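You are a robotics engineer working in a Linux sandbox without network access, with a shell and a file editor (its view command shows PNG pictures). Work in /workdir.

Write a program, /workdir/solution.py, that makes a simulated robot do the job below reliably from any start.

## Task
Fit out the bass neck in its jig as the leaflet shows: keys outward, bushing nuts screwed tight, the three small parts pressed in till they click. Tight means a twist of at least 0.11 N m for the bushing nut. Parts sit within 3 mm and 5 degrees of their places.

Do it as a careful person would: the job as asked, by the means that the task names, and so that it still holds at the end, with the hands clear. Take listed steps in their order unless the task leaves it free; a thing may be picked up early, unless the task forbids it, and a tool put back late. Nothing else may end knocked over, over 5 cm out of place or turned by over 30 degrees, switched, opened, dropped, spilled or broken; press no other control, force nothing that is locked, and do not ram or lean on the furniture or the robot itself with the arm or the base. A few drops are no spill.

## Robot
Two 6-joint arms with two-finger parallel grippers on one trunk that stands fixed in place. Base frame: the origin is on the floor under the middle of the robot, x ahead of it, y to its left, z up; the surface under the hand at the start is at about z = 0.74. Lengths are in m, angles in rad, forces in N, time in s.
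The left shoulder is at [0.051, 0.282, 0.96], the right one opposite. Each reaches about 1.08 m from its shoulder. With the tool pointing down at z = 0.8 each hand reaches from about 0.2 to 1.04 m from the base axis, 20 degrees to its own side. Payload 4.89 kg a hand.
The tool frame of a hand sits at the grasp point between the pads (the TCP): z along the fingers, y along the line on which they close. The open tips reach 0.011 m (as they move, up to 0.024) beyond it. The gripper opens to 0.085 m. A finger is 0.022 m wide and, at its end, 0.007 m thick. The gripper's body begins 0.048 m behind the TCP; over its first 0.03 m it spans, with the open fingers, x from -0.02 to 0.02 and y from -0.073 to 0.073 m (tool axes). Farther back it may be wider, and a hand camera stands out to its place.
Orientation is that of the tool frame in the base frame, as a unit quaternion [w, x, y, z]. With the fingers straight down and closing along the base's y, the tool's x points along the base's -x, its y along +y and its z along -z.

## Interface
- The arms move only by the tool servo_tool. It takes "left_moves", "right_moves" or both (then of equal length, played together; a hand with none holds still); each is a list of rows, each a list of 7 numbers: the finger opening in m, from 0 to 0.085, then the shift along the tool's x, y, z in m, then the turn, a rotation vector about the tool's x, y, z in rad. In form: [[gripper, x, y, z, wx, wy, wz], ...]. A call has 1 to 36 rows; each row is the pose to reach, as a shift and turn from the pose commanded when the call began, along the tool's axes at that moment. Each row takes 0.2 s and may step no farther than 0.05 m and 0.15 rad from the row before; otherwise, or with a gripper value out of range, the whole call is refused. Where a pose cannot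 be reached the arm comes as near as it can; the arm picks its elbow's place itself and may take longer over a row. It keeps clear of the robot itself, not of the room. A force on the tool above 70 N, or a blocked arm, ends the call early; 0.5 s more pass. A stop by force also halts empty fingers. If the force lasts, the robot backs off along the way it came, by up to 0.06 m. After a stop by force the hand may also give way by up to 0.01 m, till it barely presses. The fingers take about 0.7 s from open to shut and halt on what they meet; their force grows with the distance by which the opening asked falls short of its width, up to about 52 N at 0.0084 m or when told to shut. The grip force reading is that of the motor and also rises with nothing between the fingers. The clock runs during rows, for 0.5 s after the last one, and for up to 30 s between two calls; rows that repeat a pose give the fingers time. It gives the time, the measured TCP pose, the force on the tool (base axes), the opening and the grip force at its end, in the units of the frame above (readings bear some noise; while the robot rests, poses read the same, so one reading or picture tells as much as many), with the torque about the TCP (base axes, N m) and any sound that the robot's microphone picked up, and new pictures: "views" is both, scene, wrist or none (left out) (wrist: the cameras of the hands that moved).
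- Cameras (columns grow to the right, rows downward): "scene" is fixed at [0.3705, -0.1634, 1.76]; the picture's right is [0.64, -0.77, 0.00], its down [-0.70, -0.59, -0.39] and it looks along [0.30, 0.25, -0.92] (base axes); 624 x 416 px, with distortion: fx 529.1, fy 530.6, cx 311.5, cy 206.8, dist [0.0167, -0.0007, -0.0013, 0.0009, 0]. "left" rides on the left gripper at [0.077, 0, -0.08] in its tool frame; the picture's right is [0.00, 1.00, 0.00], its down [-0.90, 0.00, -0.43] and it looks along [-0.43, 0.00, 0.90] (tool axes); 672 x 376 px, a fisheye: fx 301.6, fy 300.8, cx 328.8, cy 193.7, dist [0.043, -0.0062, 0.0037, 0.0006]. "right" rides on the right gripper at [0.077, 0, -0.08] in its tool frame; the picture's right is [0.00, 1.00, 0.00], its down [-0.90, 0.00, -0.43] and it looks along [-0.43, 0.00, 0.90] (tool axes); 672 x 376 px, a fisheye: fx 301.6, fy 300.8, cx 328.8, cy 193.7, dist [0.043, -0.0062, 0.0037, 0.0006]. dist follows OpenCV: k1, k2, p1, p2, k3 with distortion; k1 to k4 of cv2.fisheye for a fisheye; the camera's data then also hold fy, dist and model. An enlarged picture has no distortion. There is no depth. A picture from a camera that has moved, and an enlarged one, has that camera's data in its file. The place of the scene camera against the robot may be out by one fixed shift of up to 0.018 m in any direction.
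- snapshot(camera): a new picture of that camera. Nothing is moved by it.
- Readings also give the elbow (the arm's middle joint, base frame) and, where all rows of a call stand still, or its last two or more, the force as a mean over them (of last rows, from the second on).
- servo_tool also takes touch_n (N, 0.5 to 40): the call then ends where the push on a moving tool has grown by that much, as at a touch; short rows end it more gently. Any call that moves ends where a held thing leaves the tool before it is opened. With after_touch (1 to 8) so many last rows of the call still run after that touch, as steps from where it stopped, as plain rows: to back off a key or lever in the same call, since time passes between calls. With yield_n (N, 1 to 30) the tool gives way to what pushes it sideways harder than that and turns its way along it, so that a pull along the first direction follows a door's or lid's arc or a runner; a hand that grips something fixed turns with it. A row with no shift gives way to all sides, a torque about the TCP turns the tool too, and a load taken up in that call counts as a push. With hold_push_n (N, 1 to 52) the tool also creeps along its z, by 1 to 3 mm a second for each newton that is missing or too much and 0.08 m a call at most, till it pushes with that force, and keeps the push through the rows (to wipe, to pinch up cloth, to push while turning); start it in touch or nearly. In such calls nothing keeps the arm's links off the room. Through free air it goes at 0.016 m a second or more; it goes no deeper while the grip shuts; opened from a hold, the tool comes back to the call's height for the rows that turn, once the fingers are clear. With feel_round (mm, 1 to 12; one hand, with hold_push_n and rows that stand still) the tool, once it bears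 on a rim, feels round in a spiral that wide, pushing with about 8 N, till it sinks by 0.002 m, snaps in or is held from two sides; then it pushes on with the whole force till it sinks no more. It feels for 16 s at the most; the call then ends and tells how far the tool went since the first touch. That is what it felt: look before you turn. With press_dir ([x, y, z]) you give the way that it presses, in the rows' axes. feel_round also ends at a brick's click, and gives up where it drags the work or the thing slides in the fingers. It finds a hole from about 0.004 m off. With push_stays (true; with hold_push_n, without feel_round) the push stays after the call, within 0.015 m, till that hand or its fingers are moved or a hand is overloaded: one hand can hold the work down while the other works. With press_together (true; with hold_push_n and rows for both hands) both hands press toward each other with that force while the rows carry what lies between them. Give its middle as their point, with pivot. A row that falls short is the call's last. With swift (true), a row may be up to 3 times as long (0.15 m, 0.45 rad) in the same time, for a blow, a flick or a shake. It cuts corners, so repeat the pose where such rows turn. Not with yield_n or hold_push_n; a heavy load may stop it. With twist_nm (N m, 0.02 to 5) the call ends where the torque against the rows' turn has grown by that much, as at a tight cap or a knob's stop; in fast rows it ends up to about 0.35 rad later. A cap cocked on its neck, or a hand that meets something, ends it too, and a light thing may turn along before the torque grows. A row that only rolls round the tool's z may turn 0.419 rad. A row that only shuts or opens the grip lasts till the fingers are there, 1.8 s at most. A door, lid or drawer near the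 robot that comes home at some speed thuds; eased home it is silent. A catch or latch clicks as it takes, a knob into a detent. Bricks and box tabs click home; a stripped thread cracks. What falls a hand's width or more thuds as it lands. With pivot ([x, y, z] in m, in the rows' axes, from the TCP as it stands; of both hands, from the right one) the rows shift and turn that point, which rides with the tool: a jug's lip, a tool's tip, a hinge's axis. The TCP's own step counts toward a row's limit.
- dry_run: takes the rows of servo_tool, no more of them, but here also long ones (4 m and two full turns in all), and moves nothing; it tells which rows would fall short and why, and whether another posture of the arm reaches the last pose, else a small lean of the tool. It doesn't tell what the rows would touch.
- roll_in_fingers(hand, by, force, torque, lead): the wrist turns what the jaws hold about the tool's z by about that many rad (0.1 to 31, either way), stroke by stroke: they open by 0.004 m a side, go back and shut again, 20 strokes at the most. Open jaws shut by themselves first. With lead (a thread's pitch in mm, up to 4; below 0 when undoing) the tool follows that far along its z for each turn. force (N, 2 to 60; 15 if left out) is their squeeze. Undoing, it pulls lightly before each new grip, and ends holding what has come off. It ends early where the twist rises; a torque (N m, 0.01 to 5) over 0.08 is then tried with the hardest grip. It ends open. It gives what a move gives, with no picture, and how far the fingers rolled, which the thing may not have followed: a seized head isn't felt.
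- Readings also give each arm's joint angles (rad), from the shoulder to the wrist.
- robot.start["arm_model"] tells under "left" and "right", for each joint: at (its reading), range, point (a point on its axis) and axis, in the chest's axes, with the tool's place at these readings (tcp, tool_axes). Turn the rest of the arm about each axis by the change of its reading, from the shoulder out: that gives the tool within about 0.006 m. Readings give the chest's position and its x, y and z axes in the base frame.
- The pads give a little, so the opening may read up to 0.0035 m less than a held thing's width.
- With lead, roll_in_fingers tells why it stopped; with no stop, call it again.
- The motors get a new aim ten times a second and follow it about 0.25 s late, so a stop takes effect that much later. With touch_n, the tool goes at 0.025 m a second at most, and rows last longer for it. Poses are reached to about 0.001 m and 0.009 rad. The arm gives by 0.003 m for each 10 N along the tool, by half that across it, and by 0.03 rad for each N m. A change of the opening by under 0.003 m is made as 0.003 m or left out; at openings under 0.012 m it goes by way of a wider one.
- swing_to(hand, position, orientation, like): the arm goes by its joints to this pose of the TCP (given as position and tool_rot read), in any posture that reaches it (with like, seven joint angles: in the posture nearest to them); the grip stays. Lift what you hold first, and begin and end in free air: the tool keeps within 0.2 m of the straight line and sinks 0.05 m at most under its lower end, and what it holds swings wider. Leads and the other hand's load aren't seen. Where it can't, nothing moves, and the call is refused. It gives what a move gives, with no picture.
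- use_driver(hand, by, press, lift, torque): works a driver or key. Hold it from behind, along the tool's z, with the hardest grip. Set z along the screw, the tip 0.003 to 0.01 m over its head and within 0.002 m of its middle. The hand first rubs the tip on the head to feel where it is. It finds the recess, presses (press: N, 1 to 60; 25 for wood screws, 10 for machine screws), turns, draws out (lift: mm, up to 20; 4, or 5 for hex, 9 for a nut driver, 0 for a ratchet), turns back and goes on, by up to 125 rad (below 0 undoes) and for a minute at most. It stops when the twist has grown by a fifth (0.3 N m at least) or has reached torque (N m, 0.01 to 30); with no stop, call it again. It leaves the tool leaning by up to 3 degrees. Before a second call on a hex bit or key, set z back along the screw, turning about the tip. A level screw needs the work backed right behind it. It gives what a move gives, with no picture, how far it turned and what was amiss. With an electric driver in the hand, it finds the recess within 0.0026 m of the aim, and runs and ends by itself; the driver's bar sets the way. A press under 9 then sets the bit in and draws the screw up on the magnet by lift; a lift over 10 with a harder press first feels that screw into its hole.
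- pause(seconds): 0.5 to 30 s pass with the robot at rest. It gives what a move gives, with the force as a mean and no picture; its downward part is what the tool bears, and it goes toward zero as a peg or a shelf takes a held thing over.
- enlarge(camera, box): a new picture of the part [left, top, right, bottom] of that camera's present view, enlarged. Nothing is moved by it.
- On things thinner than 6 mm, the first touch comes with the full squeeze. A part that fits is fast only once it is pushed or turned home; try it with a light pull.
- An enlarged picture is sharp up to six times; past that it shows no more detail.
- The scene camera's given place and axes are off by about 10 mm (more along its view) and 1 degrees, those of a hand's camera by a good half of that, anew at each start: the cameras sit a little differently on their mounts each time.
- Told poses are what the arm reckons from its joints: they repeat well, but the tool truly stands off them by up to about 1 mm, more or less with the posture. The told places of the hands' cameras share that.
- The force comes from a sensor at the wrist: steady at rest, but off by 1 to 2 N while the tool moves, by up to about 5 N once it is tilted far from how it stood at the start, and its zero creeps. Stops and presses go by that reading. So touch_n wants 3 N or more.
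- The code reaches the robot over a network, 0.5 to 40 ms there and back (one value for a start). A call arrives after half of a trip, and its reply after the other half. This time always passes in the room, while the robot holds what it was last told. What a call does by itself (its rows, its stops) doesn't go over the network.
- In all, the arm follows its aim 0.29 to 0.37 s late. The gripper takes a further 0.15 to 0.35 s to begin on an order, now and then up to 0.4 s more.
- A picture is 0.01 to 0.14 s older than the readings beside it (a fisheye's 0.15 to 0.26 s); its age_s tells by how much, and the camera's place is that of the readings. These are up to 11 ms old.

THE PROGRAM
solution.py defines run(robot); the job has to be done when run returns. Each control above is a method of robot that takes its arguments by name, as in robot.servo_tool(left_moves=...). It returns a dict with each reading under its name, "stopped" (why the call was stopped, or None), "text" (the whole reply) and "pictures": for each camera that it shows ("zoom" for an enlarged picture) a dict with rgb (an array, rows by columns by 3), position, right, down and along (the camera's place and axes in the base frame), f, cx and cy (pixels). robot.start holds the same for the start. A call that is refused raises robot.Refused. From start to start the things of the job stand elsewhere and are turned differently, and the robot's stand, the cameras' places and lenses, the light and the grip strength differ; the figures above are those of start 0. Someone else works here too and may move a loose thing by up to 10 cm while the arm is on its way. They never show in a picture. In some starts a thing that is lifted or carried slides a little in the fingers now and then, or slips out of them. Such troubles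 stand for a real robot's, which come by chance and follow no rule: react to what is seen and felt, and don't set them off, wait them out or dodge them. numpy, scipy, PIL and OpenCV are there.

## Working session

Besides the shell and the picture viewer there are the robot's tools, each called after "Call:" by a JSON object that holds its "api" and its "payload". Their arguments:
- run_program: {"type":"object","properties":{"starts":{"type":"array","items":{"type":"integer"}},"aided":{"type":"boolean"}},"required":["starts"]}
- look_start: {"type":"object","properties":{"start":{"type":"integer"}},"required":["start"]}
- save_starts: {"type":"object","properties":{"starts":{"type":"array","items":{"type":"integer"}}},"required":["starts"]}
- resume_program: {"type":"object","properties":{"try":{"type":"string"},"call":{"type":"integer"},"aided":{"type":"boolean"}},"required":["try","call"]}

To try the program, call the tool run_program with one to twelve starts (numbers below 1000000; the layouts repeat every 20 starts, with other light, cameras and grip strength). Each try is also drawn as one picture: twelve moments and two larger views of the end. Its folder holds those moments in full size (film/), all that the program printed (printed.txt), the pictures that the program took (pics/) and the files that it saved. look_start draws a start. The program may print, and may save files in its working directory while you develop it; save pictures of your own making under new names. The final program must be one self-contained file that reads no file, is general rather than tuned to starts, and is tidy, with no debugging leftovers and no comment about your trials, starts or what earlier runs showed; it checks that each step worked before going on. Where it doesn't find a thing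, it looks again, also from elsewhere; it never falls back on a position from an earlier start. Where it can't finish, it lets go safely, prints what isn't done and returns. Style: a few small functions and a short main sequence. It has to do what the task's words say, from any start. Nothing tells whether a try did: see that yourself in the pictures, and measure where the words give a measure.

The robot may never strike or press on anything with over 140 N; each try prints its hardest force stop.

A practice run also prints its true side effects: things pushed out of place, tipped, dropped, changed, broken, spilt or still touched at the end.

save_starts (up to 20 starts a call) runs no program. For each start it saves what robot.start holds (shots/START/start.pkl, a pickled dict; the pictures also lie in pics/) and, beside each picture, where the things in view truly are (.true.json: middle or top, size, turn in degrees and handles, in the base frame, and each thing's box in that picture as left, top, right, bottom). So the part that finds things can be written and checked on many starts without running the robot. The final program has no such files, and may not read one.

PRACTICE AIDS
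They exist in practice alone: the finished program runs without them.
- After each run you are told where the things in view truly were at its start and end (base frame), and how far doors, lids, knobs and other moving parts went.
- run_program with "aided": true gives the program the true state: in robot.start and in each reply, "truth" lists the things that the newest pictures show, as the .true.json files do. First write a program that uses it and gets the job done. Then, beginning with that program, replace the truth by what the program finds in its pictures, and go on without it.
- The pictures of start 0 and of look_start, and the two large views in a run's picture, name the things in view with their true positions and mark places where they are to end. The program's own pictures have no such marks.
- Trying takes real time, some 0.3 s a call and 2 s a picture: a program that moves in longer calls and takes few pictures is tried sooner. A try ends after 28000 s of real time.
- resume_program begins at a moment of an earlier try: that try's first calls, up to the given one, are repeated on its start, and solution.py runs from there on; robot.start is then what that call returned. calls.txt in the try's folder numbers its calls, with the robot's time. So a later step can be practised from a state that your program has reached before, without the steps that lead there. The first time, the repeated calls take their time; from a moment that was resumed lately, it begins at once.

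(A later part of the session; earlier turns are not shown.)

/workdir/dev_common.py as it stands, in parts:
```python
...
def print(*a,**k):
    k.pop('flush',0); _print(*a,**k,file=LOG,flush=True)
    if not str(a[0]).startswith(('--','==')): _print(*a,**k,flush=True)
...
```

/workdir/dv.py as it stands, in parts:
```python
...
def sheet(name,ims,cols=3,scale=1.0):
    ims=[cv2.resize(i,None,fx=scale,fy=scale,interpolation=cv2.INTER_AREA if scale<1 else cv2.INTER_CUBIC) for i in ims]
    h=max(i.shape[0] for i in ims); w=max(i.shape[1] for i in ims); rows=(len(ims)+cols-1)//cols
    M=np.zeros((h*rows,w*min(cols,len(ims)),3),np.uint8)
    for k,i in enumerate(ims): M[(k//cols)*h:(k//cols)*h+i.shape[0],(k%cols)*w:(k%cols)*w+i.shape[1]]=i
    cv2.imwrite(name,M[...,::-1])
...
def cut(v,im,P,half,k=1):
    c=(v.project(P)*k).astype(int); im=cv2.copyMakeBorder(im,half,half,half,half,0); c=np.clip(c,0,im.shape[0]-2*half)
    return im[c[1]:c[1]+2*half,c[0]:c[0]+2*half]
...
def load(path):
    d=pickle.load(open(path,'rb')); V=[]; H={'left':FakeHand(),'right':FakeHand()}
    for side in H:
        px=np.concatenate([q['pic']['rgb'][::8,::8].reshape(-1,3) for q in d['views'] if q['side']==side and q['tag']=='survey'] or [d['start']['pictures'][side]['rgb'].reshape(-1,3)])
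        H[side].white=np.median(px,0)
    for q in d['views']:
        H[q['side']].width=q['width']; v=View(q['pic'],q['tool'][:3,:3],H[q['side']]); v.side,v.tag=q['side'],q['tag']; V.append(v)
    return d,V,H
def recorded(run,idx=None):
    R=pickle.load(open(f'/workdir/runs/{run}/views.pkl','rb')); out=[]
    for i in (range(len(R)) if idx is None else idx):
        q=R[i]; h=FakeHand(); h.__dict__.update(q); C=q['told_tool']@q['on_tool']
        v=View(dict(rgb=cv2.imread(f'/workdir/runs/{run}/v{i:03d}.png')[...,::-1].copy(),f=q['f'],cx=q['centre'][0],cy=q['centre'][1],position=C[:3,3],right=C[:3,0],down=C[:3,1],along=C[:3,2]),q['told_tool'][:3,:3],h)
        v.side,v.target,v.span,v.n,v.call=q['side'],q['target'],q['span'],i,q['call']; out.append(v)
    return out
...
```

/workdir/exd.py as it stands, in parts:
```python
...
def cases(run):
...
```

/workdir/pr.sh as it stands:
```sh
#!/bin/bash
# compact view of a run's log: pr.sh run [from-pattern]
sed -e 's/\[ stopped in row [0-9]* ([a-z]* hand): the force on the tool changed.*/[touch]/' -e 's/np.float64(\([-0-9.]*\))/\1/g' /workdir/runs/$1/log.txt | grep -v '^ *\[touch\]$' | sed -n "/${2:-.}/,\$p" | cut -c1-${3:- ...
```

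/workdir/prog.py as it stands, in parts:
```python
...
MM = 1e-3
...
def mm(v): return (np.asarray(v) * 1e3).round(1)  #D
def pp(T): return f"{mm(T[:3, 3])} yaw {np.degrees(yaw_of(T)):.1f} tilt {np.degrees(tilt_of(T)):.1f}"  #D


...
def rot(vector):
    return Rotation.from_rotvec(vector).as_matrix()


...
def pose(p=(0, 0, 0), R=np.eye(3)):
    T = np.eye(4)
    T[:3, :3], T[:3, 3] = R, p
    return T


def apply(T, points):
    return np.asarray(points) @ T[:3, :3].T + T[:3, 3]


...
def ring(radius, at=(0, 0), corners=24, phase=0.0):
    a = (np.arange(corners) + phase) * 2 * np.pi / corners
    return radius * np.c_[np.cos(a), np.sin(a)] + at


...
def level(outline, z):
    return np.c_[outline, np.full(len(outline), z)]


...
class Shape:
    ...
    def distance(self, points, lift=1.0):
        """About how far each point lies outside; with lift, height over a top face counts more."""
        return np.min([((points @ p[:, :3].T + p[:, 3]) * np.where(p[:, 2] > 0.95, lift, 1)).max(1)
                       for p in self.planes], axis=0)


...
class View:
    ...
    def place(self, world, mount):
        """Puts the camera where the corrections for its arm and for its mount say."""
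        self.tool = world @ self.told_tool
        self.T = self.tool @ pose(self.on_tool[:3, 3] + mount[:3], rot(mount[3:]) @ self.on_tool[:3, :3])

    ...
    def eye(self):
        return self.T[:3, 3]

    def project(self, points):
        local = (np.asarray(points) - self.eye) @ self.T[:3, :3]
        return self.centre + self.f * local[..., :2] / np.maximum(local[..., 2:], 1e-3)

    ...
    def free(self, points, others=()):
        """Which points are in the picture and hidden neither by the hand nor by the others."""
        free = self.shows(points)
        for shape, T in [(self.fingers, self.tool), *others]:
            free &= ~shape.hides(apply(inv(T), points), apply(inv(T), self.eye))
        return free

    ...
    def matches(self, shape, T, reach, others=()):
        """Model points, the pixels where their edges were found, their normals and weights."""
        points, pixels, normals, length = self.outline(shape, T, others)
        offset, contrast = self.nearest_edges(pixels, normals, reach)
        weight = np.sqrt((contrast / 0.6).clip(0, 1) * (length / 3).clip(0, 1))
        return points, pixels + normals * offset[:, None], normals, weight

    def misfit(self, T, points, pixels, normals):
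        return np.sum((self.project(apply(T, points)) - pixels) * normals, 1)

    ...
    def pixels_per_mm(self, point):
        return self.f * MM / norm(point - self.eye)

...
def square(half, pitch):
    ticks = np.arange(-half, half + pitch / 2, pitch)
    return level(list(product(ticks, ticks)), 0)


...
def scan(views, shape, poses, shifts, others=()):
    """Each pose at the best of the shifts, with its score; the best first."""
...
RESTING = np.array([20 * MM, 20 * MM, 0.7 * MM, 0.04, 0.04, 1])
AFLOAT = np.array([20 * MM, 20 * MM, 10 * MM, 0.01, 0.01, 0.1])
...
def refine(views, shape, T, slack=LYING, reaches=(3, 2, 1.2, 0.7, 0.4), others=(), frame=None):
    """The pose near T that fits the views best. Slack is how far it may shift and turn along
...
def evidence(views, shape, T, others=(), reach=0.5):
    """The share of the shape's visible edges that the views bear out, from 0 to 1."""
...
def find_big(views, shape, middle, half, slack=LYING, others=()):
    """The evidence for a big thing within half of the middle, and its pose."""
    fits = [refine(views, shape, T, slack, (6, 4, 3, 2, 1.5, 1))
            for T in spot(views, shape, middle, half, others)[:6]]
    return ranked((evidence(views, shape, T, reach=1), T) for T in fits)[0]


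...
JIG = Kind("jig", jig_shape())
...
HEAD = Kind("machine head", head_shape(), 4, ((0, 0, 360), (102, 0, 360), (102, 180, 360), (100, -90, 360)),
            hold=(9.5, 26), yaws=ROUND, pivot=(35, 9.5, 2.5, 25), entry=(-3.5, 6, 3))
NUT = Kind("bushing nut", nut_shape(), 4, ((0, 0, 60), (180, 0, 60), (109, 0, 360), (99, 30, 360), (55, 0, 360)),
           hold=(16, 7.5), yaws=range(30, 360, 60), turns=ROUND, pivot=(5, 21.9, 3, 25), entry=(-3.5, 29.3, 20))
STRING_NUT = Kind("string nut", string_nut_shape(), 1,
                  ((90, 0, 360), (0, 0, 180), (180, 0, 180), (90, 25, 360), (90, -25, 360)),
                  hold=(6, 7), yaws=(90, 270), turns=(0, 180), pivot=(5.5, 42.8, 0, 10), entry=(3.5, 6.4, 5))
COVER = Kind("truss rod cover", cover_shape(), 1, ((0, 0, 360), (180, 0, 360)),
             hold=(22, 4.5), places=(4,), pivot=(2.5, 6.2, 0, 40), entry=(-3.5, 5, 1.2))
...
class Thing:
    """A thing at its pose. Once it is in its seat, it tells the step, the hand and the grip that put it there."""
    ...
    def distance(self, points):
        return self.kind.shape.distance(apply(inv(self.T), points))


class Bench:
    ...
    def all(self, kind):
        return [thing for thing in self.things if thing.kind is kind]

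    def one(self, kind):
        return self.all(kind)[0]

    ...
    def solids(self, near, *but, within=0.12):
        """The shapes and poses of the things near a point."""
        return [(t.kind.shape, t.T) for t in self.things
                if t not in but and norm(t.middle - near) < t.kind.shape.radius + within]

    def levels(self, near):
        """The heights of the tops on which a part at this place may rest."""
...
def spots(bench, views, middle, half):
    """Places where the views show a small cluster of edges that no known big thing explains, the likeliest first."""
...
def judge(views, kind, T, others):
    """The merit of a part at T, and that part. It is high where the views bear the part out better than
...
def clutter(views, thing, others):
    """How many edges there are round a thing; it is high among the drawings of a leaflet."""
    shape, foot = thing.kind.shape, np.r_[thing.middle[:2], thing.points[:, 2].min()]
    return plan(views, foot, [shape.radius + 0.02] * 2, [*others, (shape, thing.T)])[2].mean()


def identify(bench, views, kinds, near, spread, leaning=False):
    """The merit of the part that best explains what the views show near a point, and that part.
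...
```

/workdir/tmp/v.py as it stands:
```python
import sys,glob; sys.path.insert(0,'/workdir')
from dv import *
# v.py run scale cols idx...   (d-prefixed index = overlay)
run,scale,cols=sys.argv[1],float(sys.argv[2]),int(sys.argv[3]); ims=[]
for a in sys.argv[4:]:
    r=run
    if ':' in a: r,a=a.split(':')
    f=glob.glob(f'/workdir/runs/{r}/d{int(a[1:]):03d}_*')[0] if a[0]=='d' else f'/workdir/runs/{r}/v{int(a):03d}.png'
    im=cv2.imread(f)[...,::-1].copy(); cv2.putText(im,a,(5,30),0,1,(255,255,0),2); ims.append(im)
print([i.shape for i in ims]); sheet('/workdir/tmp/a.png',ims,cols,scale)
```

```bash
cd /workdir && ./pr.sh 027_start50 . 170 | head -90; python3 - <<'E'
import pickle
for run in ('027_start49','027_start50'):
    R=pickle.load(open(f'runs/{run}/views.pkl','rb'))
    tr={}
    for q in R[:90]:
        for t in q['truth'] or []:
            tr[(t['name'],tuple(round(c,3) for c in t['centre']))]=t
    print(run)
    for k,t in tr.items(): print('  ',k,{a:b for a,b in t.items() if a in('turn','turn_deg','tilt','size','tilt_deg')})
E
```

```text
    survey 28 [26]
    big bass neck 0.81 [758.2  -9.9 740. ] yaw -93.5 tilt 0.0
    big parts board 0.74 [586.5 204.6 740. ] yaw -89.5 tilt 0.0
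    spot 1.01 bushing nut [446.  132.7 740.7] yaw -136.0 tilt 1.6
    examine 1.13 ('bushing nut', '[446.1 132.7 740.6] yaw 43.6 tilt 1.4') [54, 55]
    spot 0.96 bushing nut [780.8 102.1 740.9] yaw -140.7 tilt 0.8
    examine 1.03 ('bushing nut', '[780.7 102.6 740.7] yaw 38.0 tilt 0.2') [56, 57]
    spot 1.26 string retainer [348.9 121.2 739.6] yaw -160.3 tilt 2.1
    examine 1.43 ('string retainer', '[348.3 121.6 740. ] yaw 5.0 tilt 0.8') [58, 59]
    spot 0.98 machine head [ 363.8 -253.5  739.6] yaw -110.4 tilt 0.2
    examine 1.14 ('machine head', '[ 363.5 -253.6  740.2] yaw -110.0 tilt 0.1') [60, 61]
    spot 0.96 bushing nut [735.4 242.  740.4] yaw -115.0 tilt 2.3
    examine 0.98 ('bushing nut', '[735.  242.2 740.2] yaw -174.2 tilt 0.6') [62, 63]
    spot 0.89 machine head [ 490.4 -194.1  740. ] yaw -148.5 tilt 0.8
    examine 1.15 ('machine head', '[ 490.3 -193.7  739.9] yaw -148.1 tilt 0.1') [64, 65]
    spot 0.92 machine head [ 472.1 -479.1  740.4] yaw -44.5 tilt 0.6
    examine 1.13 ('machine head', '[ 472.1 -479.   739.8] yaw -44.5 tilt 0.1') [66, 67]
    spot 0.90 machine head [519.9 -25.8 739.5] yaw 151.4 tilt 0.6
    examine 0.58 ('truss rod cover', '[519.3 -21.4 747.6] yaw 26.1 tilt 176.8') [68, 69]
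    spot 0.69 string nut [ 603.5 -150.7  755.1] yaw 1.6 tilt 92.2
    spot 0.97 string nut [442.7  45.9 741.9] yaw -14.2 tilt 86.1
    examine 1.25 ('string nut', '[442.5  45.8 743.1] yaw -14.5 tilt 89.7') [70, 71]
    spot 1.22 truss rod cover [332.5 204.3 740.1] yaw 168.0 tilt 2.7
    examine 1.28 ('truss rod cover', '[332.4 204.  740.2] yaw 166.3 tilt 1.3') [72, 73]
    spot 0.59 bushing nut [844.2 254.1 750.9] yaw 51.3 tilt 93.8
    spot 0.62 bushing nut [853.    3.9 744.7] yaw -1.4 tilt 49.9
    spot 0.68 bushing nut [ 828.2 -412.4  751.3] yaw 55.4 tilt 97.7
    spot 0.56 bushing nut [918.8 407.1 751.6] yaw -110.1 tilt 98.2
    spot 0.72 bushing nut [ 865.4 -572.   752.2] yaw 61.3 tilt 102.4
    spot 0.70 bushing nut [ 474.3 -571.5  752. ] yaw 59.0 tilt 103.1
    spot 0.62 bushing nut [634.7 376.8 751.8] yaw -117.4 tilt 100.6
    spot 0.69 bushing nut [ 383.8 -571.3  752.4] yaw 59.0 tilt 104.1
    spot 0.72 bushing nut [ 297.7 -571.2  752.5] yaw 59.3 tilt 104.5
    spot 0.57 bushing nut [920.6 303.6 750.1] yaw -116.9 tilt 94.1
    spot 0.65 bushing nut [ 347.2 -571.3  752.5] yaw 58.6 tilt 104.2
    spot 0.68 bushing nut [ 509.  -571.5  752.4] yaw 60.2 tilt 103.5
    spot 0.78 bushing nut [ 667.6 -349.4  752.5] yaw -179.5 tilt 109.1
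    spot 0.60 bushing nut [ 440.9 -571.3  752.2] yaw 59.5 tilt 103.5
    spot 0.60 bushing nut [ 704.  -435.6  775.8] yaw -122.9 tilt 97.2
    spot 0.68 bushing nut [ 575.8 -393.1  763. ] yaw 58.6 tilt 97.8
    spot 0.55 bushing nut [649.4 253.9 764.5] yaw 60.9 tilt 100.5
    spot 0.63 bushing nut [ 529.  -571.4  752.2] yaw 61.7 tilt 103.1
    examine 0.00 None [74, 75]
    examine 0.36 ('bushing nut', '[ 295.8 -557.1  753. ] yaw -120.3 tilt 99.0') [76, 77]
    examine 0.00 None []
    examine 0.00 None [78, 79]
    examine 0.00 None [80, 81]
    examine 0.40 ('bushing nut', '[ 615.6 -149.6  763.8] yaw 173.8 tilt 106.3') [82, 83]
    examine 0.00 None [84, 85]
    examine 0.40 ('bushing nut', '[ 504.9 -571.   753.7] yaw 60.1 tilt 102.5') [86, 87]
    examine 0.50 ('bushing nut', '[ 820.9 -398.4  745.6] yaw -10.4 tilt 55.1') [88, 89]
    examine 0.00 None [90, 91]
    survey 28 [92]
    spot 0.59 bushing nut [899.6 384.6 745.9] yaw -0.1 tilt 50.7
    spot 0.65 bushing nut [ 919.2 -555.5  751.2] yaw -120.2 tilt 95.2
    spot 0.60 bushing nut [ 297.9 -573.6  751.8] yaw 60.5 tilt 98.2
    spot 0.62 bushing nut [236.1 153.9 752. ] yaw -29.8 tilt 100.4
    spot 0.59 bushing nut [ 240.9 -244.3  751.7] yaw -79.6 tilt 99.4
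    spot 0.57 bushing nut [246.3 221.8 751.9] yaw -30.5 tilt 100.6
    spot 0.59 machine head [ 246.  -352.8  754.3] yaw 87.5 tilt 101.3
    spot 0.60 bushing nut [246.   10.7 751.9] yaw -30.6 tilt 100.7
    spot 0.63 bushing nut [ 540.7 -573.5  751.3] yaw 60.2 tilt 95.5
    examine 0.00 None []
    examine 0.41 ('bushing nut', '[ 532.1 -571.3  754.1] yaw 59.7 tilt 101.9') [120, 121]
    examine 0.24 ('bushing nut', '[245.9 150.6 751.8] yaw 178.8 tilt 103.8') [122, 123]
    examine 0.18 ('bushing nut', '[252.6   3.6 749.1] yaw 173.8 tilt 100.1') [124, 125]
    examine 0.34 ('bushing nut', '[ 293.9 -571.3  754. ] yaw 61.4 tilt 102.2') [126, 127]
    examine 0.35 ('bushing nut', '[ 245.6 -258.2  752.1] yaw -177.7 tilt 104.0') [128, 129]
    examine 0.00 None []
    examine 0.50 ('machine head', '[ 233.6 -347.4  755.3] yaw 91.9 tilt 102.2') [130]
    examine 0.29 ('bushing nut', '[252.8 230.7 751.5] yaw 153.8 tilt 100.3') [131, 132]
== state 0 at call 349, real 2493 s, cpu 1663 s, sim None
    
-- step 0 machine head
    examine 1.10 ('machine head', '[ 490.5 -193.5  739.8] yaw -148.8 tilt 0.3') [133, 134]
    merit -0.05 of 21
    pick right machine head 135 e 0.70 [ 0.6 -0.3  0. ] yaw 1
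      down False [-0.3 -0.4  0.3]
      grip 9.3 of 9.5 34.2 [ 0.4 -0.2 -0.1] [-0.3 -0.4  0.3]
    sight 136 [0.53 0.53 0.46 0.53] [ 0.4 -0.4 -0. ] [ 8.5  2.7 -9.6]    base [-0.2 -0.3 -0. ] 0.86
    rim [-0.4 -0.4 -0.4] [1.1 0.1 0.4]
    sight 137 [0.52 0.52 0.5  0.46] [ 0.3  0.3 -0. ] [5.3 5.8 0.7]    base [-0.2 -0.   0. ] 0.79
    in [0.3 0.5 0.1] [-0.7 -1.3  6.4]
    inspect 138 [0.1 0.3 0.8] yaw -0.0 tilt 0.3 0.57
== state 1 at call 389, real 2559 s, cpu 1665 s, sim None
    
-- step 1 machine head
    survey 4 [139]
    examine 1.15 ('machine head', '[ 363.5 -253.6  740.1] yaw -109.8 tilt 0.1') [143, 144]
    merit -0.18 of 10
027_start49
   ('bass neck', (0.73, -0.213, 0.752)) {'size': [0.504, 0.081, 0.025], 'tilt': 0}
   ('machine head', (0.371, 0.225, 0.766)) {'size': [0.03, 0.072, 0.053], 'tilt': 0}
   ('machine head', (0.442, 0.121, 0.766)) {'size': [0.03, 0.072, 0.053], 'tilt': 0}
   ('machine head', (0.499, -0.177, 0.766)) {'size': [0.03, 0.072, 0.053], 'tilt': 0}
   ('machine head', (0.395, -0.096, 0.766)) {'size': [0.03, 0.072, 0.053], 'tilt': 0}
   ('bushing nut', (0.673, 0.298, 0.76)) {'size': [0.022, 0.022, 0.016], 'tilt': 0}
   ('bushing nut', (0.501, 0.21, 0.748)) {'size': [0.022, 0.022, 0.016], 'tilt': 0}
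   ('bushing nut', (0.743, 0.332, 0.748)) {'size': [0.022, 0.022, 0.016], 'tilt': 0}
   ('bushing nut', (0.54, 0.003, 0.748)) {'size': [0.022, 0.022, 0.016], 'tilt': 0}
   ('string nut', (0.795, 0.231, 0.743)) {'size': [0.006, 0.043, 0.011], 'tilt': 90}
   ('truss rod cover', (0.761, 0.117, 0.744)) {'size': [0.034, 0.022, 0.008], 'tilt': 0}
   ('string retainer', (0.808, -0.073, 0.749)) {'size': [0.016, 0.016, 0.019], 'tilt': 0}
   ('bass body', (0.636, 0.577, 0.767)) {'size': [0.352, 0.264, 0.054], 'tilt': 0}
   ('parts board', (0.586, 0.299, 0.749)) {'size': [0.104, 0.184, 0.019], 'tilt': 0}
   ('scrap tray', (0.57, 0.855, 0.752)) {'size': [0.11, 0.13, 0.024], 'tilt': 0}
   ('bass neck leaflet', (0.941, -0.067, 0.879)) {'size': [0.42, 0.17, 0.277], 'tilt': 0}
   ('clothes brush', (0.365, -0.675, 0.818)) {'size': [0.112, 0.038, 0.032], 'tilt': 0}
   ('sticker roll', (0.455, -0.69, 0.814)) {'size': [0.051, 0.051, 0.024], 'tilt': 0}
   ('folded orange t-shirt', (0.407, -0.677, 0.792)) {'size': [0.189, 0.229, 0.021], 'tilt': 0}
   ('folded orange t-shirt', (0.42, -0.678, 0.771)) {'size': [0.189, 0.229, 0.021], 'tilt': 0}
   ('orange t-shirt', (0.678, -0.626, 0.776)) {}
   ('white tub', (0.675, -0.635, 0.775)) {'size': [0.31, 0.235, 0.07], 'tilt': 0}
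027_start50
   ('bass neck', (0.748, -0.2, 0.752)) {'size': [0.504, 0.081, 0.025], 'tilt': 0}
   ('machine head', (0.51, -0.046, 0.766)) {'size': [0.03, 0.072, 0.053], 'tilt': 0}
   ('machine head', (0.504, -0.214, 0.766)) {'size': [0.03, 0.072, 0.053], 'tilt': 0}
   ('machine head', (0.386, -0.262, 0.766)) {'size': [0.03, 0.072, 0.053], 'tilt': 0}
   ('machine head', (0.489, -0.463, 0.766)) {'size': [0.03, 0.072, 0.053], 'tilt': 0}
   ('bushing nut', (0.447, 0.132, 0.748)) {'size': [0.022, 0.022, 0.016], 'tilt': 0}
   ('bushing nut', (0.782, 0.102, 0.748)) {'size': [0.022, 0.022, 0.016], 'tilt': 0}
   ('bushing nut', (0.611, 0.155, 0.76)) {'size': [0.022, 0.022, 0.016], 'tilt': 0}
   ('bushing nut', (0.736, 0.242, 0.748)) {'size': [0.022, 0.022, 0.016], 'tilt': 0}
   ('string nut', (0.449, 0.044, 0.743)) {'size': [0.006, 0.043, 0.011], 'tilt': 90}
   ('truss rod cover', (0.334, 0.203, 0.744)) {'size': [0.034, 0.022, 0.008], 'tilt': 0}
   ('string retainer', (0.349, 0.121, 0.749)) {'size': [0.016, 0.016, 0.019], 'tilt': 0}
   ('parts board', (0.588, 0.204, 0.749)) {'size': [0.104, 0.184, 0.019], 'tilt': 0}
   ('scrap tray', (0.57, 0.755, 0.752)) {'size': [0.11, 0.13, 0.024], 'tilt': 0}
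   ('bass body', (0.636, 0.478, 0.767)) {'size': [0.352, 0.264, 0.054], 'tilt': 0}
   ('bass pickup', (0.56, 0.865, 0.753)) {'size': [0.034, 0.092, 0.027], 'tilt': 0}
   ('bass neck leaflet', (0.926, -0.204, 0.879)) {'size': [0.42, 0.17, 0.277], 'tilt': 0}
   ('clothes brush', (0.365, -0.775, 0.818)) {'size': [0.112, 0.038, 0.032], 'tilt': 0}
   ('sticker roll', (0.455, -0.79, 0.814)) {'size': [0.051, 0.051, 0.024], 'tilt': 0}
   ('folded orange t-shirt', (0.407, -0.777, 0.792)) {'size': [0.189, 0.229, 0.021], 'tilt': 0}
   ('folded orange t-shirt', (0.42, -0.778, 0.771)) {'size': [0.189, 0.229, 0.021], 'tilt': 0}
   ('orange t-shirt', (0.678, -0.726, 0.776)) {}
   ('white tub', (0.675, -0.735, 0.775)) {'size': [0.31, 0.235, 0.07], 'tilt': 0}
   ('bass body leaflet', (0.924, 0.47, 0.879)) {'size': [0.42, 0.17, 0.277], 'tilt': 0}
   ('folded orange t-shirt', (0.411, -0.775, 0.75)) {'size': [0.189, 0.229, 0.021], 'tilt': 0}
```

```bash
cd /workdir && ./pr.sh 027_start49 . 170 | head -70
```

```text
    survey 28 [26]
    big bass neck 0.79 [731.7 -24.3 740. ] yaw -90.2 tilt 0.0
    big parts board 0.63 [587.6 298.4 740. ] yaw -92.1 tilt 0.0
    spot 0.88 bushing nut [745.3 329.7 740.1] yaw 26.8 tilt 3.8
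    examine 0.85 ('bushing nut', '[743.7 330.8 747.4] yaw -151.0 tilt 0.2') [54, 55]
    spot 0.93 machine head [360.5 204.5 740.2] yaw -33.5 tilt 0.8
    examine 1.11 ('machine head', '[359.1 204.6 742.4] yaw -34.5 tilt 0.4') [56, 57]
    spot 0.93 machine head [437.3 142.  740.8] yaw -163.9 tilt 0.3
    examine 1.11 ('machine head', '[436.6 142.3 742.7] yaw -165.4 tilt 0.5') [58, 59]
    spot 0.88 machine head [ 417.5 -105.5  740.5] yaw 69.6 tilt 0.3
    examine 1.05 ('machine head', '[ 417.7 -105.5  740.1] yaw 70.0 tilt 0.1') [60, 61]
    spot 0.92 bushing nut [541.7   1.6 740.4] yaw 29.2 tilt 2.5
    examine 1.01 ('bushing nut', '[541.2   1.  743. ] yaw -147.9 tilt 2.5') [62, 63]
    spot 0.99 bushing nut [502.8 208.5 740.9] yaw -170.8 tilt 1.7
    examine 1.06 ('bushing nut', '[502.  208.  743.8] yaw -170.0 tilt 1.5') [64, 65]
    spot 0.86 machine head [ 494.  -200.1  740.2] yaw -16.3 tilt 0.9
    examine 1.08 ('machine head', '[ 494.5 -200.7  740.2] yaw -14.1 tilt 0.1') [66, 67]
    spot 0.77 string nut [788.4 233.6 751.7] yaw -40.6 tilt 86.7
    spot 1.12 string retainer [807.9 -74.3 740.2] yaw 178.0 tilt 0.7
    examine 1.25 ('string retainer', '[808.4 -74.2 739.9] yaw 174.2 tilt 0.2') [68, 69]
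    spot 0.82 string nut [801.6 229.8 743.8] yaw 174.6 tilt 91.7
    spot 0.60 string nut [606.2 -52.8 754.4] yaw -2.5 tilt 88.8
    spot 1.18 truss rod cover [763.5 115.1 739.8] yaw -28.1 tilt 4.2
    examine 1.17 ('truss rod cover', '[763.1 114.5 743.6] yaw -29.1 tilt 3.0') [70, 71]
    spot 0.79 string nut [856.7 367.5 751.5] yaw -72.2 tilt 86.0
    spot 0.58 bushing nut [ 488.5 -155.1  746.9] yaw -0.2 tilt 55.7
    spot 0.79 string nut [ 846.9 -211.1  752.3] yaw -59.0 tilt 94.8
    spot 0.68 string nut [862.1 121.7 742.2] yaw 0.2 tilt 90.1
    spot 0.64 string nut [859.5  23.7 743.2] yaw -8.2 tilt 91.9
    spot 0.69 string nut [ 864.  -267.   751.4] yaw -118.9 tilt 88.2
    spot 0.67 string nut [839.8 529.5 743.3] yaw -2.9 tilt 92.1
    spot 0.70 string nut [860.9  95.2 742.8] yaw -6.7 tilt 91.8
    spot 0.56 string nut [538.2 524.6 743.4] yaw 176.8 tilt 90.3
    spot 0.63 string nut [840.7 512.2 743.1] yaw -0.1 tilt 93.0
    spot 0.65 string nut [ 848.2 -123.4  752. ] yaw 63.5 tilt 92.3
    spot 0.70 string nut [ 849.2 -100.6  751.6] yaw -55.2 tilt 93.0
    spot 0.58 bushing nut [679.8 298.1 755.2] yaw -24.8 tilt 178.7
    spot 0.78 string nut [ 915.7 -211.3  751.8] yaw -169.3 tilt 177.8
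    spot 0.58 string nut [649.8 464.3 751.7] yaw 58.6 tilt 89.0
    spot 0.69 string nut [841.4 407.6 742.8] yaw -0.9 tilt 95.2
    spot 0.59 string nut [ 547.  -460.1  742.1] yaw -89.0 tilt 82.1
    spot 0.66 string nut [934.5 460.8 751. ] yaw -150.1 tilt 178.1
    spot 0.63 string nut [922.4 501.3 751.7] yaw -103.4 tilt 91.4
    spot 0.61 string nut [ 631.4 -462.6  750.8] yaw 105.7 tilt 176.2
    spot 0.58 string nut [ 558.6 -535.3  752. ] yaw -78.8 tilt 179.1
    spot 0.60 string nut [609.  418.7 750.2] yaw 171.6 tilt 174.7
    spot 0.79 string nut [ 609.1 -232.   762.7] yaw 169.2 tilt 178.6
    spot 0.68 string nut [926.5 512.8 751.8] yaw -101.2 tilt 92.0
    spot 0.65 bushing nut [ 801.7 -473.3  752.4] yaw 59.0 tilt 103.6
    spot 0.57 string nut [609.  430.1 750.4] yaw 36.5 tilt 174.3
    spot 0.69 string nut [ 457.8 -457.9  750.1] yaw -61.3 tilt 83.5
    spot 0.61 string nut [849.4 420.7 751.5] yaw 43.0 tilt 86.7
    spot 0.86 string nut [498.6 270.1 740.4] yaw -3.8 tilt 0.2
    examine 1.02 ('string nut', '[496.3 272.7 745.1] yaw 45.8 tilt 141.8') [72, 73]
    spot 0.64 bushing nut [ 384.7 -473.   752.4] yaw 59.9 tilt 104.0
    spot 0.68 bushing nut [ 868.1 -473.4  752.2] yaw 61.6 tilt 102.6
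    spot 0.66 bushing nut [ 298.8 -473.1  752.5] yaw 61.4 tilt 104.3
    spot 0.74 bushing nut [ 911.8 -473.5  752.2] yaw 61.0 tilt 102.2
    spot 0.71 bushing nut [ 669.8 -249.2  752.4] yaw 179.8 tilt 110.3
    spot 0.62 bushing nut [ 348.5 -473.   752.4] yaw 59.6 tilt 104.0
    spot 0.61 bushing nut [ 446.2 -472.9  752.5] yaw 58.9 tilt 104.4
    spot 0.58 bushing nut [ 572.6 -294.4  763.2] yaw 59.7 tilt 97.8
    spot 0.67 bushing nut [ 540.8 -473.   752.6] yaw 58.9 tilt 104.6
    examine 0.55 ('bushing nut', '[805.7 238.9 753.1] yaw 173.6 tilt 114.3') [74, 75]
    examine 0.00 None [76, 77]
    examine 0.46 ('bushing nut', '[ 844.9 -205.8  747.1] yaw -0.3 tilt 58.1') [78, 79]
    examine 0.60 ('bushing nut', '[852.  377.8 751.6] yaw -99.2 tilt 99.6') [80]
    examine 0.37 ('bushing nut', '[ 916.9 -211.8  746. ] yaw -0.2 tilt 48.9') [81]
    examine 0.68 ('bushing nut', '[786.1 236.3 747.7] yaw -7.6 tilt 59.8') [82, 83]
    examine 0.00 None []
```

```bash
cd /workdir && python3 tmp/v.py 027_start50 0.7 2 68 69 027_start49:72 027_start49:73
```

```text
[(672, 672, 3), (672, 672, 3), (672, 672, 3), (672, 672, 3)]
```

View /workdir/tmp/a.png

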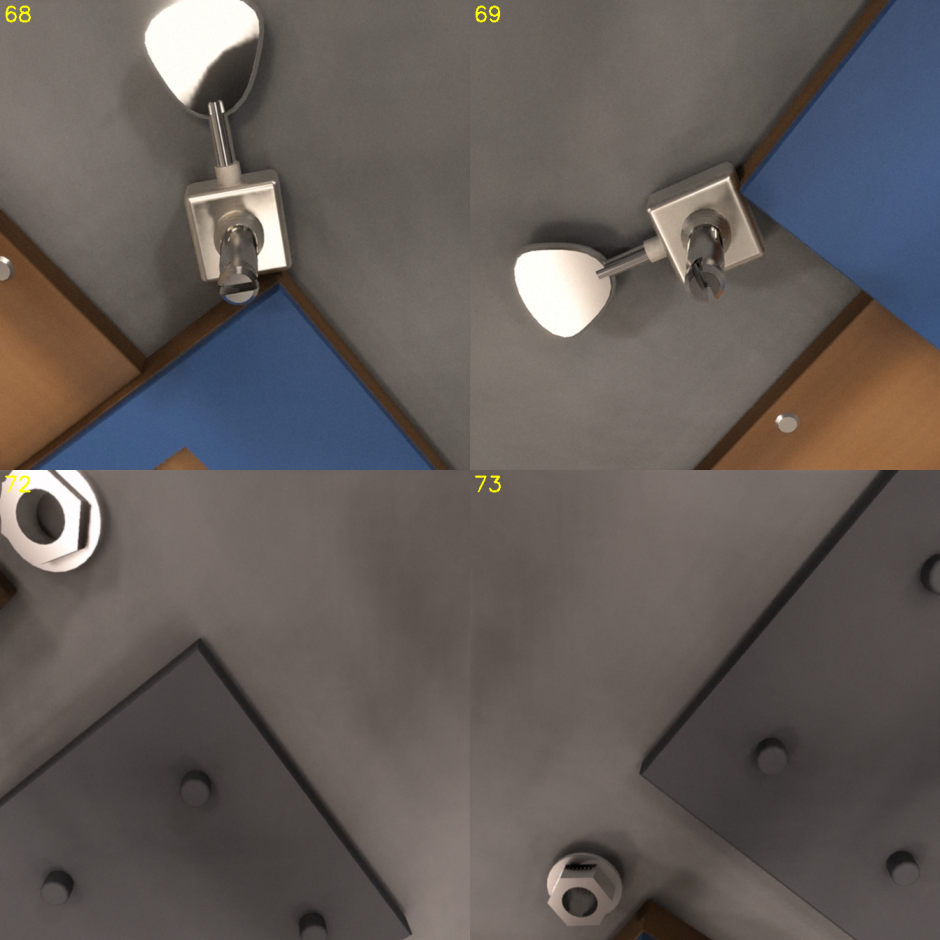

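```bash
cd /workdir && cat > t34.py <<'E'
from exd import *
cv2.setNumThreads(1)
run='027_start50'
for b,m,kind,(p,yaw,tilt),idx in cases(run):
    if idx[0]==68:
        V=recorded(run,idx); near=V[0].target; print(mm(near), b.levels(near), pp(b.one(JIG).T))
        T=pose([.5199,-.0258,.74],rot(np.radians(151.4)*Z)); others=b.solids(near,within=.07)
        T=refine(V,HEAD.shape,T,RESTING,(2,1.4,1,.7,.4),others); print(pp(T),evidence(V,HEAD.shape,T,others),judge(V,HEAD,T,others)[0])
        t=Thing(HEAD,T); print([mm(o.distance(apply(inv(pl),t.points)).min()) for o,pl in others], clutter(V,t,others))
        print([v.free(near+level(ring(0.015,corners=4),0)).all() for v in V])
        m,t=identify(b,V,[HEAD],near,.012,True); print(m,pp(t.T))
        m,t=identify(b,V,[HEAD,NUT,STRING_NUT,COVER],near,.012,True); print(m,pp(t.T))
        break
E
python3 t34.py
cat > t35.py <<'E'
from exd import *
cv2.setNumThreads(1)
import glob
for run in sys.argv[1:]:
    d=pickle.load(open(f'runs/{run}/state00.pkl','rb')); R=pickle.load(open(f'runs/{run}/views.pkl','rb'))
    J=d['things'][0][1]
    for h in d['hands']:
        idx=[i for i in range(30) if R[i]['side']==h['side'] and R[i]['span']==.25]
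        V=recorded(run,idx)
        for v in V: v.place(h['world'],h['mount'])
        print(run,h['side'],'world',mm(h['world'][:3,3]),'mount',mm(h['mount']),len(V),np.round([evidence([v],JIG.shape,J,reach=.5) for v in V],2))
E
python3 t35.py 027_start4{6,7,8,9} 027_start5{0,3}
```

```text
[520.2  -25.8  765.97] [np.float64(0.74)] [610.91  52.4  740.  ] yaw -90.08 tilt 0.00
[520.01 -25.54 740.12] yaw 151.42 tilt 0.12 0.7276313308568741 1.0614386134161988
[np.float64(2.7), np.float64(166.58)] 0.06380405
[np.True_, np.True_]
0.4397894135337679 [510.06 -20.13 754.12] yaw 60.54 tilt 99.29
0.5804649846862203 [519.3  -21.37 747.56] yaw 26.13 tilt 176.83
027_start46 left world [-0.74  3.33  0.36] mount [  1.02  -2.87  13.1    6.03  -1.25 -13.52] 12 [0.89 0.9  0.87 0.88 0.82 0.79 0.75 0.82 0.92 0.84 0.8  0.66]
027_start46 right world [0.   0.   1.42] mount [-0.47  1.33  5.13 -8.67 12.75 -2.09] 12 [0.86 0.84 0.88 0.88 0.84 0.9  0.8  0.9  0.88 0.87 0.84 0.82]
027_start47 left world [-1.63 -2.91 -0.36] mount [-2.9  -1.56 -0.27 -4.27 -9.91 -5.88] 12 [0.79 0.79 0.83 0.73 0.84 0.87 0.87 0.75 0.83 0.81 0.84 0.85]
027_start47 right world [0.   0.   1.55] mount [ 5.4  -3.23 -6.76  1.   -4.58 10.98] 12 [0.84 0.85 0.85 0.67 0.79 0.75 0.8  0.87 0.86 0.86 0.85 0.75]
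027_start48 left world [ 1.25 -3.33  0.27] mount [  0.52  -3.7   -5.07   0.96   8.89 -14.  ] 12 [0.85 0.87 0.85 0.83 0.86 0.8  0.88 0.82 0.82 0.87 0.9  0.88]
027_start48 right world [0.   0.   1.06] mount [-0.26  4.01 -1.48  5.65 -8.97 13.12] 12 [0.86 0.86 0.91 0.83 0.83 0.88 0.71 0.89 0.86 0.87 0.88 0.89]
027_start49 left world [ 0.57 -3.17 10.4 ] mount [-9.91  1.4  26.39 -1.46 -0.27 -0.31] 12 [0.72 0.91 0.83 0.8  0.86 0.86 0.85 0.8  0.91 0.84 0.17 0.15]
027_start49 right world [0.   0.   0.68] mount [ -1.01   7.17   4.14  -2.95 -10.12  -1.21] 12 [0.9  0.74 0.81 0.92 0.82 0.9  0.78 0.86 0.86 0.86 0.88 0.87]
027_start50 left world [-2.38  1.58  0.1 ] mount [ 3.98  2.42 10.08 -3.39  6.03  7.73] 12 [0.78 0.84 0.92 0.85 0.85 0.83 0.79 0.78 0.96 0.89 0.88 0.91]
027_start50 right world [0.   0.   1.22] mount [-2.16 10.35 -1.56  6.39 -1.68  1.91] 12 [0.9  0.89 0.91 0.91 0.86 0.83 0.74 0.91 0.88 0.85 0.86 0.79]
027_start53 left world [-0.12  2.03  0.3 ] mount [ 0.77 -0.66  8.78 -5.6   0.83  2.73] 12 [0.9  0.92 0.9  0.85 0.87 0.85 0.94 0.83 0.91 0.89 0.85 0.83]
027_start53 right world [0.   0.   1.27] mount [  6.82  -3.29  -0.76 -11.21  -2.27   4.22] 12 [0.91 0.85 0.88 0.87 0.82 0.81 0.83 0.89 0.84 0.82 0.87 0.77]
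```

```bash
cd /workdir && cat > t36.py <<'E'
from exd import *
cv2.setNumThreads(1)
ims=[]
for run,P in (('027_start49',(.673,.298,.76)),('027_start50',(.611,.155,.76))):
    V=recorded(run,range(26,54)); P=np.array(P)
    V=sorted([v for v in V if v.free(P+level(ring(.015,corners=4),0)).all()],key=lambda v:norm(v.project(P)-v.centre))[:4]
    print([(v.n,v.side,round(v.pixels_per_mm(P),2)) for v in V])
    ims+=[cut(v,v.rgb,P,60) for v in V]+[np.zeros((120,120,3),np.uint8)]*(4-len(V))
sheet('tmp/a.png',ims,4,2)
E
python3 t36.py
```

```text
[(47, 'left', np.float64(1.89)), (48, 'left', np.float64(1.49)), (51, 'left', np.float64(1.42)), (52, 'left', np.float64(1.74))]
[(48, 'left', np.float64(1.71)), (47, 'left', np.float64(2.04)), (43, 'left', np.float64(1.63)), (51, 'left', np.float64(1.54))]
```

View /workdir/tmp/a.png

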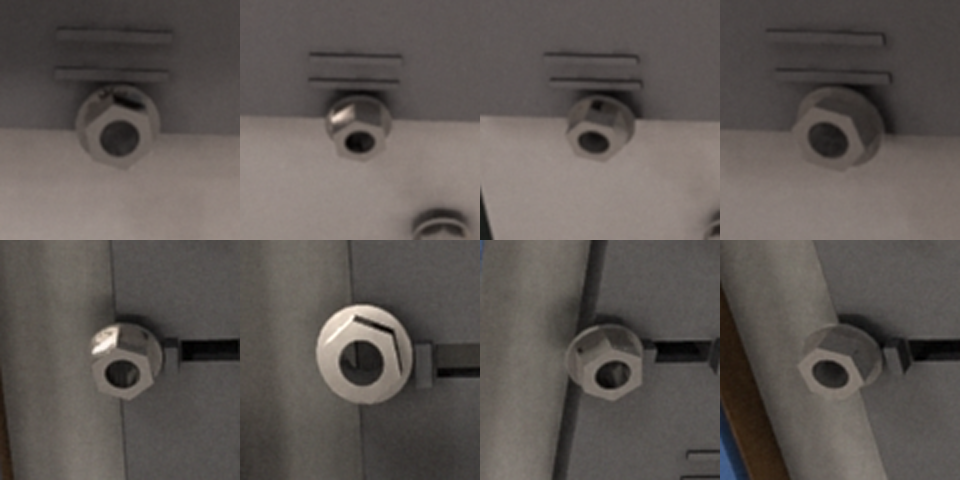

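```bash
cd /workdir && cat > t37.py <<'E'
from exd import *
cv2.setNumThreads(1)
for run,P in (('027_start49',(.673,.298,.76)),('027_start50',(.611,.155,.76))):
    b=next(cases(run))[0]; V=recorded(run,range(26,54)); P=np.array(P); J=b.one(JIG).T
    middle=J[:3,3]+[-.03,-.14,.01]
    S=spots(b,V,middle,np.array([.33,.53])); print(run,len(S))
    for k,near in enumerate(S):
        if norm((near-P)[:2])<.03:
            m,t=identify(b,V,[NUT],near,.02); print(' ',k,mm(near-P),mm(b.levels(near)),f'{m:.2f}',t and pp(t.T))
    m,t=identify(b,V,[NUT],P,.02); print(' at truth',mm(b.levels(P)),f'{m:.2f}',t and pp(t.T))
E
python3 t37.py
```

```text
027_start49 125
  31 [ 14.85  -2.26 -10.  ] [740. 752.] 0.57 [679.79 298.1  755.2 ] yaw -31.53 tilt 178.70
 at truth [740. 752.] 1.11 [675.06 296.98 752.65] yaw -139.58 tilt 2.23
027_start50 136
  66 [ -3.09 -11.6  -10.  ] [740. 752.] 0.49 [611.92 152.4  766.95] yaw -71.38 tilt 177.65
 at truth [740. 752.] 1.11 [610.21 155.6  752.77] yaw 39.34 tilt 1.55
```

```bash
cd /workdir && cat > t38.py <<'E'
from exd import *
import prog
cv2.setNumThreads(1)
run='027_start49'
R=pickle.load(open(f'runs/{run}/views.pkl','rb'))
idx=[i for i in range(26) if R[i]['side']=='left']; print(idx,[R[i]['span'] for i in idx])
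V=recorded(run,idx); shape=JIG.shape
target=V[0].target
sure,guess=find_big([V[0]],JIG.shape,target+.024*Z,(.25,.3),AFLOAT); print(sure,pp(guess))
views=V[1:]
def misfits(x, found, slack):
    for view in views:
        view.place(np.eye(4), x[:6])
    T = guess @ pose(x[6:9], rot(x[9:]))
    return np.concatenate([view.misfit(T, *match[:3]) * match[3] for view, match in found] + [x / slack])
x, poses = np.zeros(12), [scan([view], shape, [guess], square(0.024, 2 * MM))[0][1] for view in views]
for height, reaches in ((0.01 * MM, (6, 4, 3, 2, 1.5, 1)), (2 * MM, (3, 2, 1.5, 1)), (2 * MM, (1.5, 1))):
    fits = [(view, refine([view], shape, T, AFLOAT, reaches)) for view, T in zip(views, poses)]
    print(np.round([evidence([view], shape, T, reach=1) for view,T in fits],2))
    print([mm(T[:3,3]-guess[:3,3]).round().tolist() for _,T in fits])
    found = [(view, view.matches(shape, T, 2)) for view, T in fits if evidence([view], shape, T, reach=1) > 0.7]
    terms = found, np.array([0.02] * 6 + [0.1, 0.1, height, 0.002, 0.002, 1])
    x = least_squares(misfits, x, x_scale=0.01, args=terms).x; print(mm(x))
    x = least_squares(misfits, x, x_scale=0.01, args=terms, loss="cauchy", f_scale=0.5).x; print(mm(x))
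    misfits(x, *terms)
    poses = [guess @ pose(x[6:9], rot(x[9:]))] * len(views)
E
python3 t38.py
```

```text
[13, 14, 15, 16, 17, 18, 19, 20, 21, 22, 23, 24, 25] [0.55, 0.25, 0.25, 0.25, 0.25, 0.25, 0.25, 0.25, 0.25, 0.25, 0.25, 0.25, 0.25]
0.9494827087341468 [602.35 152.23 755.53] yaw -89.81 tilt 0.79
[0.96 0.98 0.94 0.95 0.89 0.93 0.93 0.95 0.96 0.9  0.55 0.65]
[[17.0, -6.0, 0.0], [2.0, -5.0, 1.0], [3.0, 9.0, 0.0], [17.0, 9.0, 0.0], [17.0, 9.0, 1.0], [3.0, 9.0, 0.0], [2.0, -5.0, 1.0], [17.0, -6.0, 0.0], [-0.0, 2.0, 0.0], [-0.0, 2.0, 1.0], [-5.0, 19.0, -4.0], [-10.0, -8.0, -7.0]]
[-10.     1.59   0.53  -0.94   0.01  -0.26  -1.64   9.93  -0.     4.92  -7.47  -2.44]
[-9.97  1.5   0.48 -1.31 -0.02 -0.31 -1.66  9.93 -0.    4.75 -6.56 -2.48]
[0.96 0.98 0.94 0.94 0.9  0.93 0.93 0.95 0.96 0.9  0.1  0.15]
[[10.0, 1.0, -0.0], [10.0, 2.0, 0.0], [10.0, 2.0, -0.0], [10.0, 2.0, -0.0], [10.0, 2.0, 0.0], [10.0, 2.0, -0.0], [10.0, 2.0, 0.0], [10.0, 1.0, -0.0], [10.0, 2.0, -0.0], [10.0, 2.0, -0.0], [10.0, 2.0, -0.0], [11.0, 1.0, -2.0]]
[ -9.97   1.53  10.74  -1.07  -0.1   -0.31  -1.51   9.99 -10.2    4.93  -7.42  -2.39]
[ -9.92   1.42  26.77  -1.42  -0.24  -0.3   -1.32  10.08 -26.25   5.01  -6.44  -2.35]
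[0.96 0.98 0.94 0.94 0.89 0.91 0.92 0.95 0.96 0.89 0.22 0.28]
[[10.0, 1.0, -26.0], [10.0, 2.0, -26.0], [10.0, 2.0, -27.0], [10.0, 2.0, -27.0], [10.0, 2.0, -26.0], [10.0, 2.0, -26.0], [10.0, 2.0, -26.0], [10.0, 1.0, -26.0], [10.0, 2.0, -26.0], [10.0, 2.0, -26.0], [9.0, 3.0, -25.0], [11.0, 2.0, -26.0]]
[ -9.95   1.49  11.    -1.2   -0.17  -0.32  -1.5    9.99 -10.48   4.96  -7.45  -2.45]
[ -9.91   1.4   26.39  -1.46  -0.27  -0.31  -1.31  10.08 -25.89   5.08  -6.61  -2.4 ]
```

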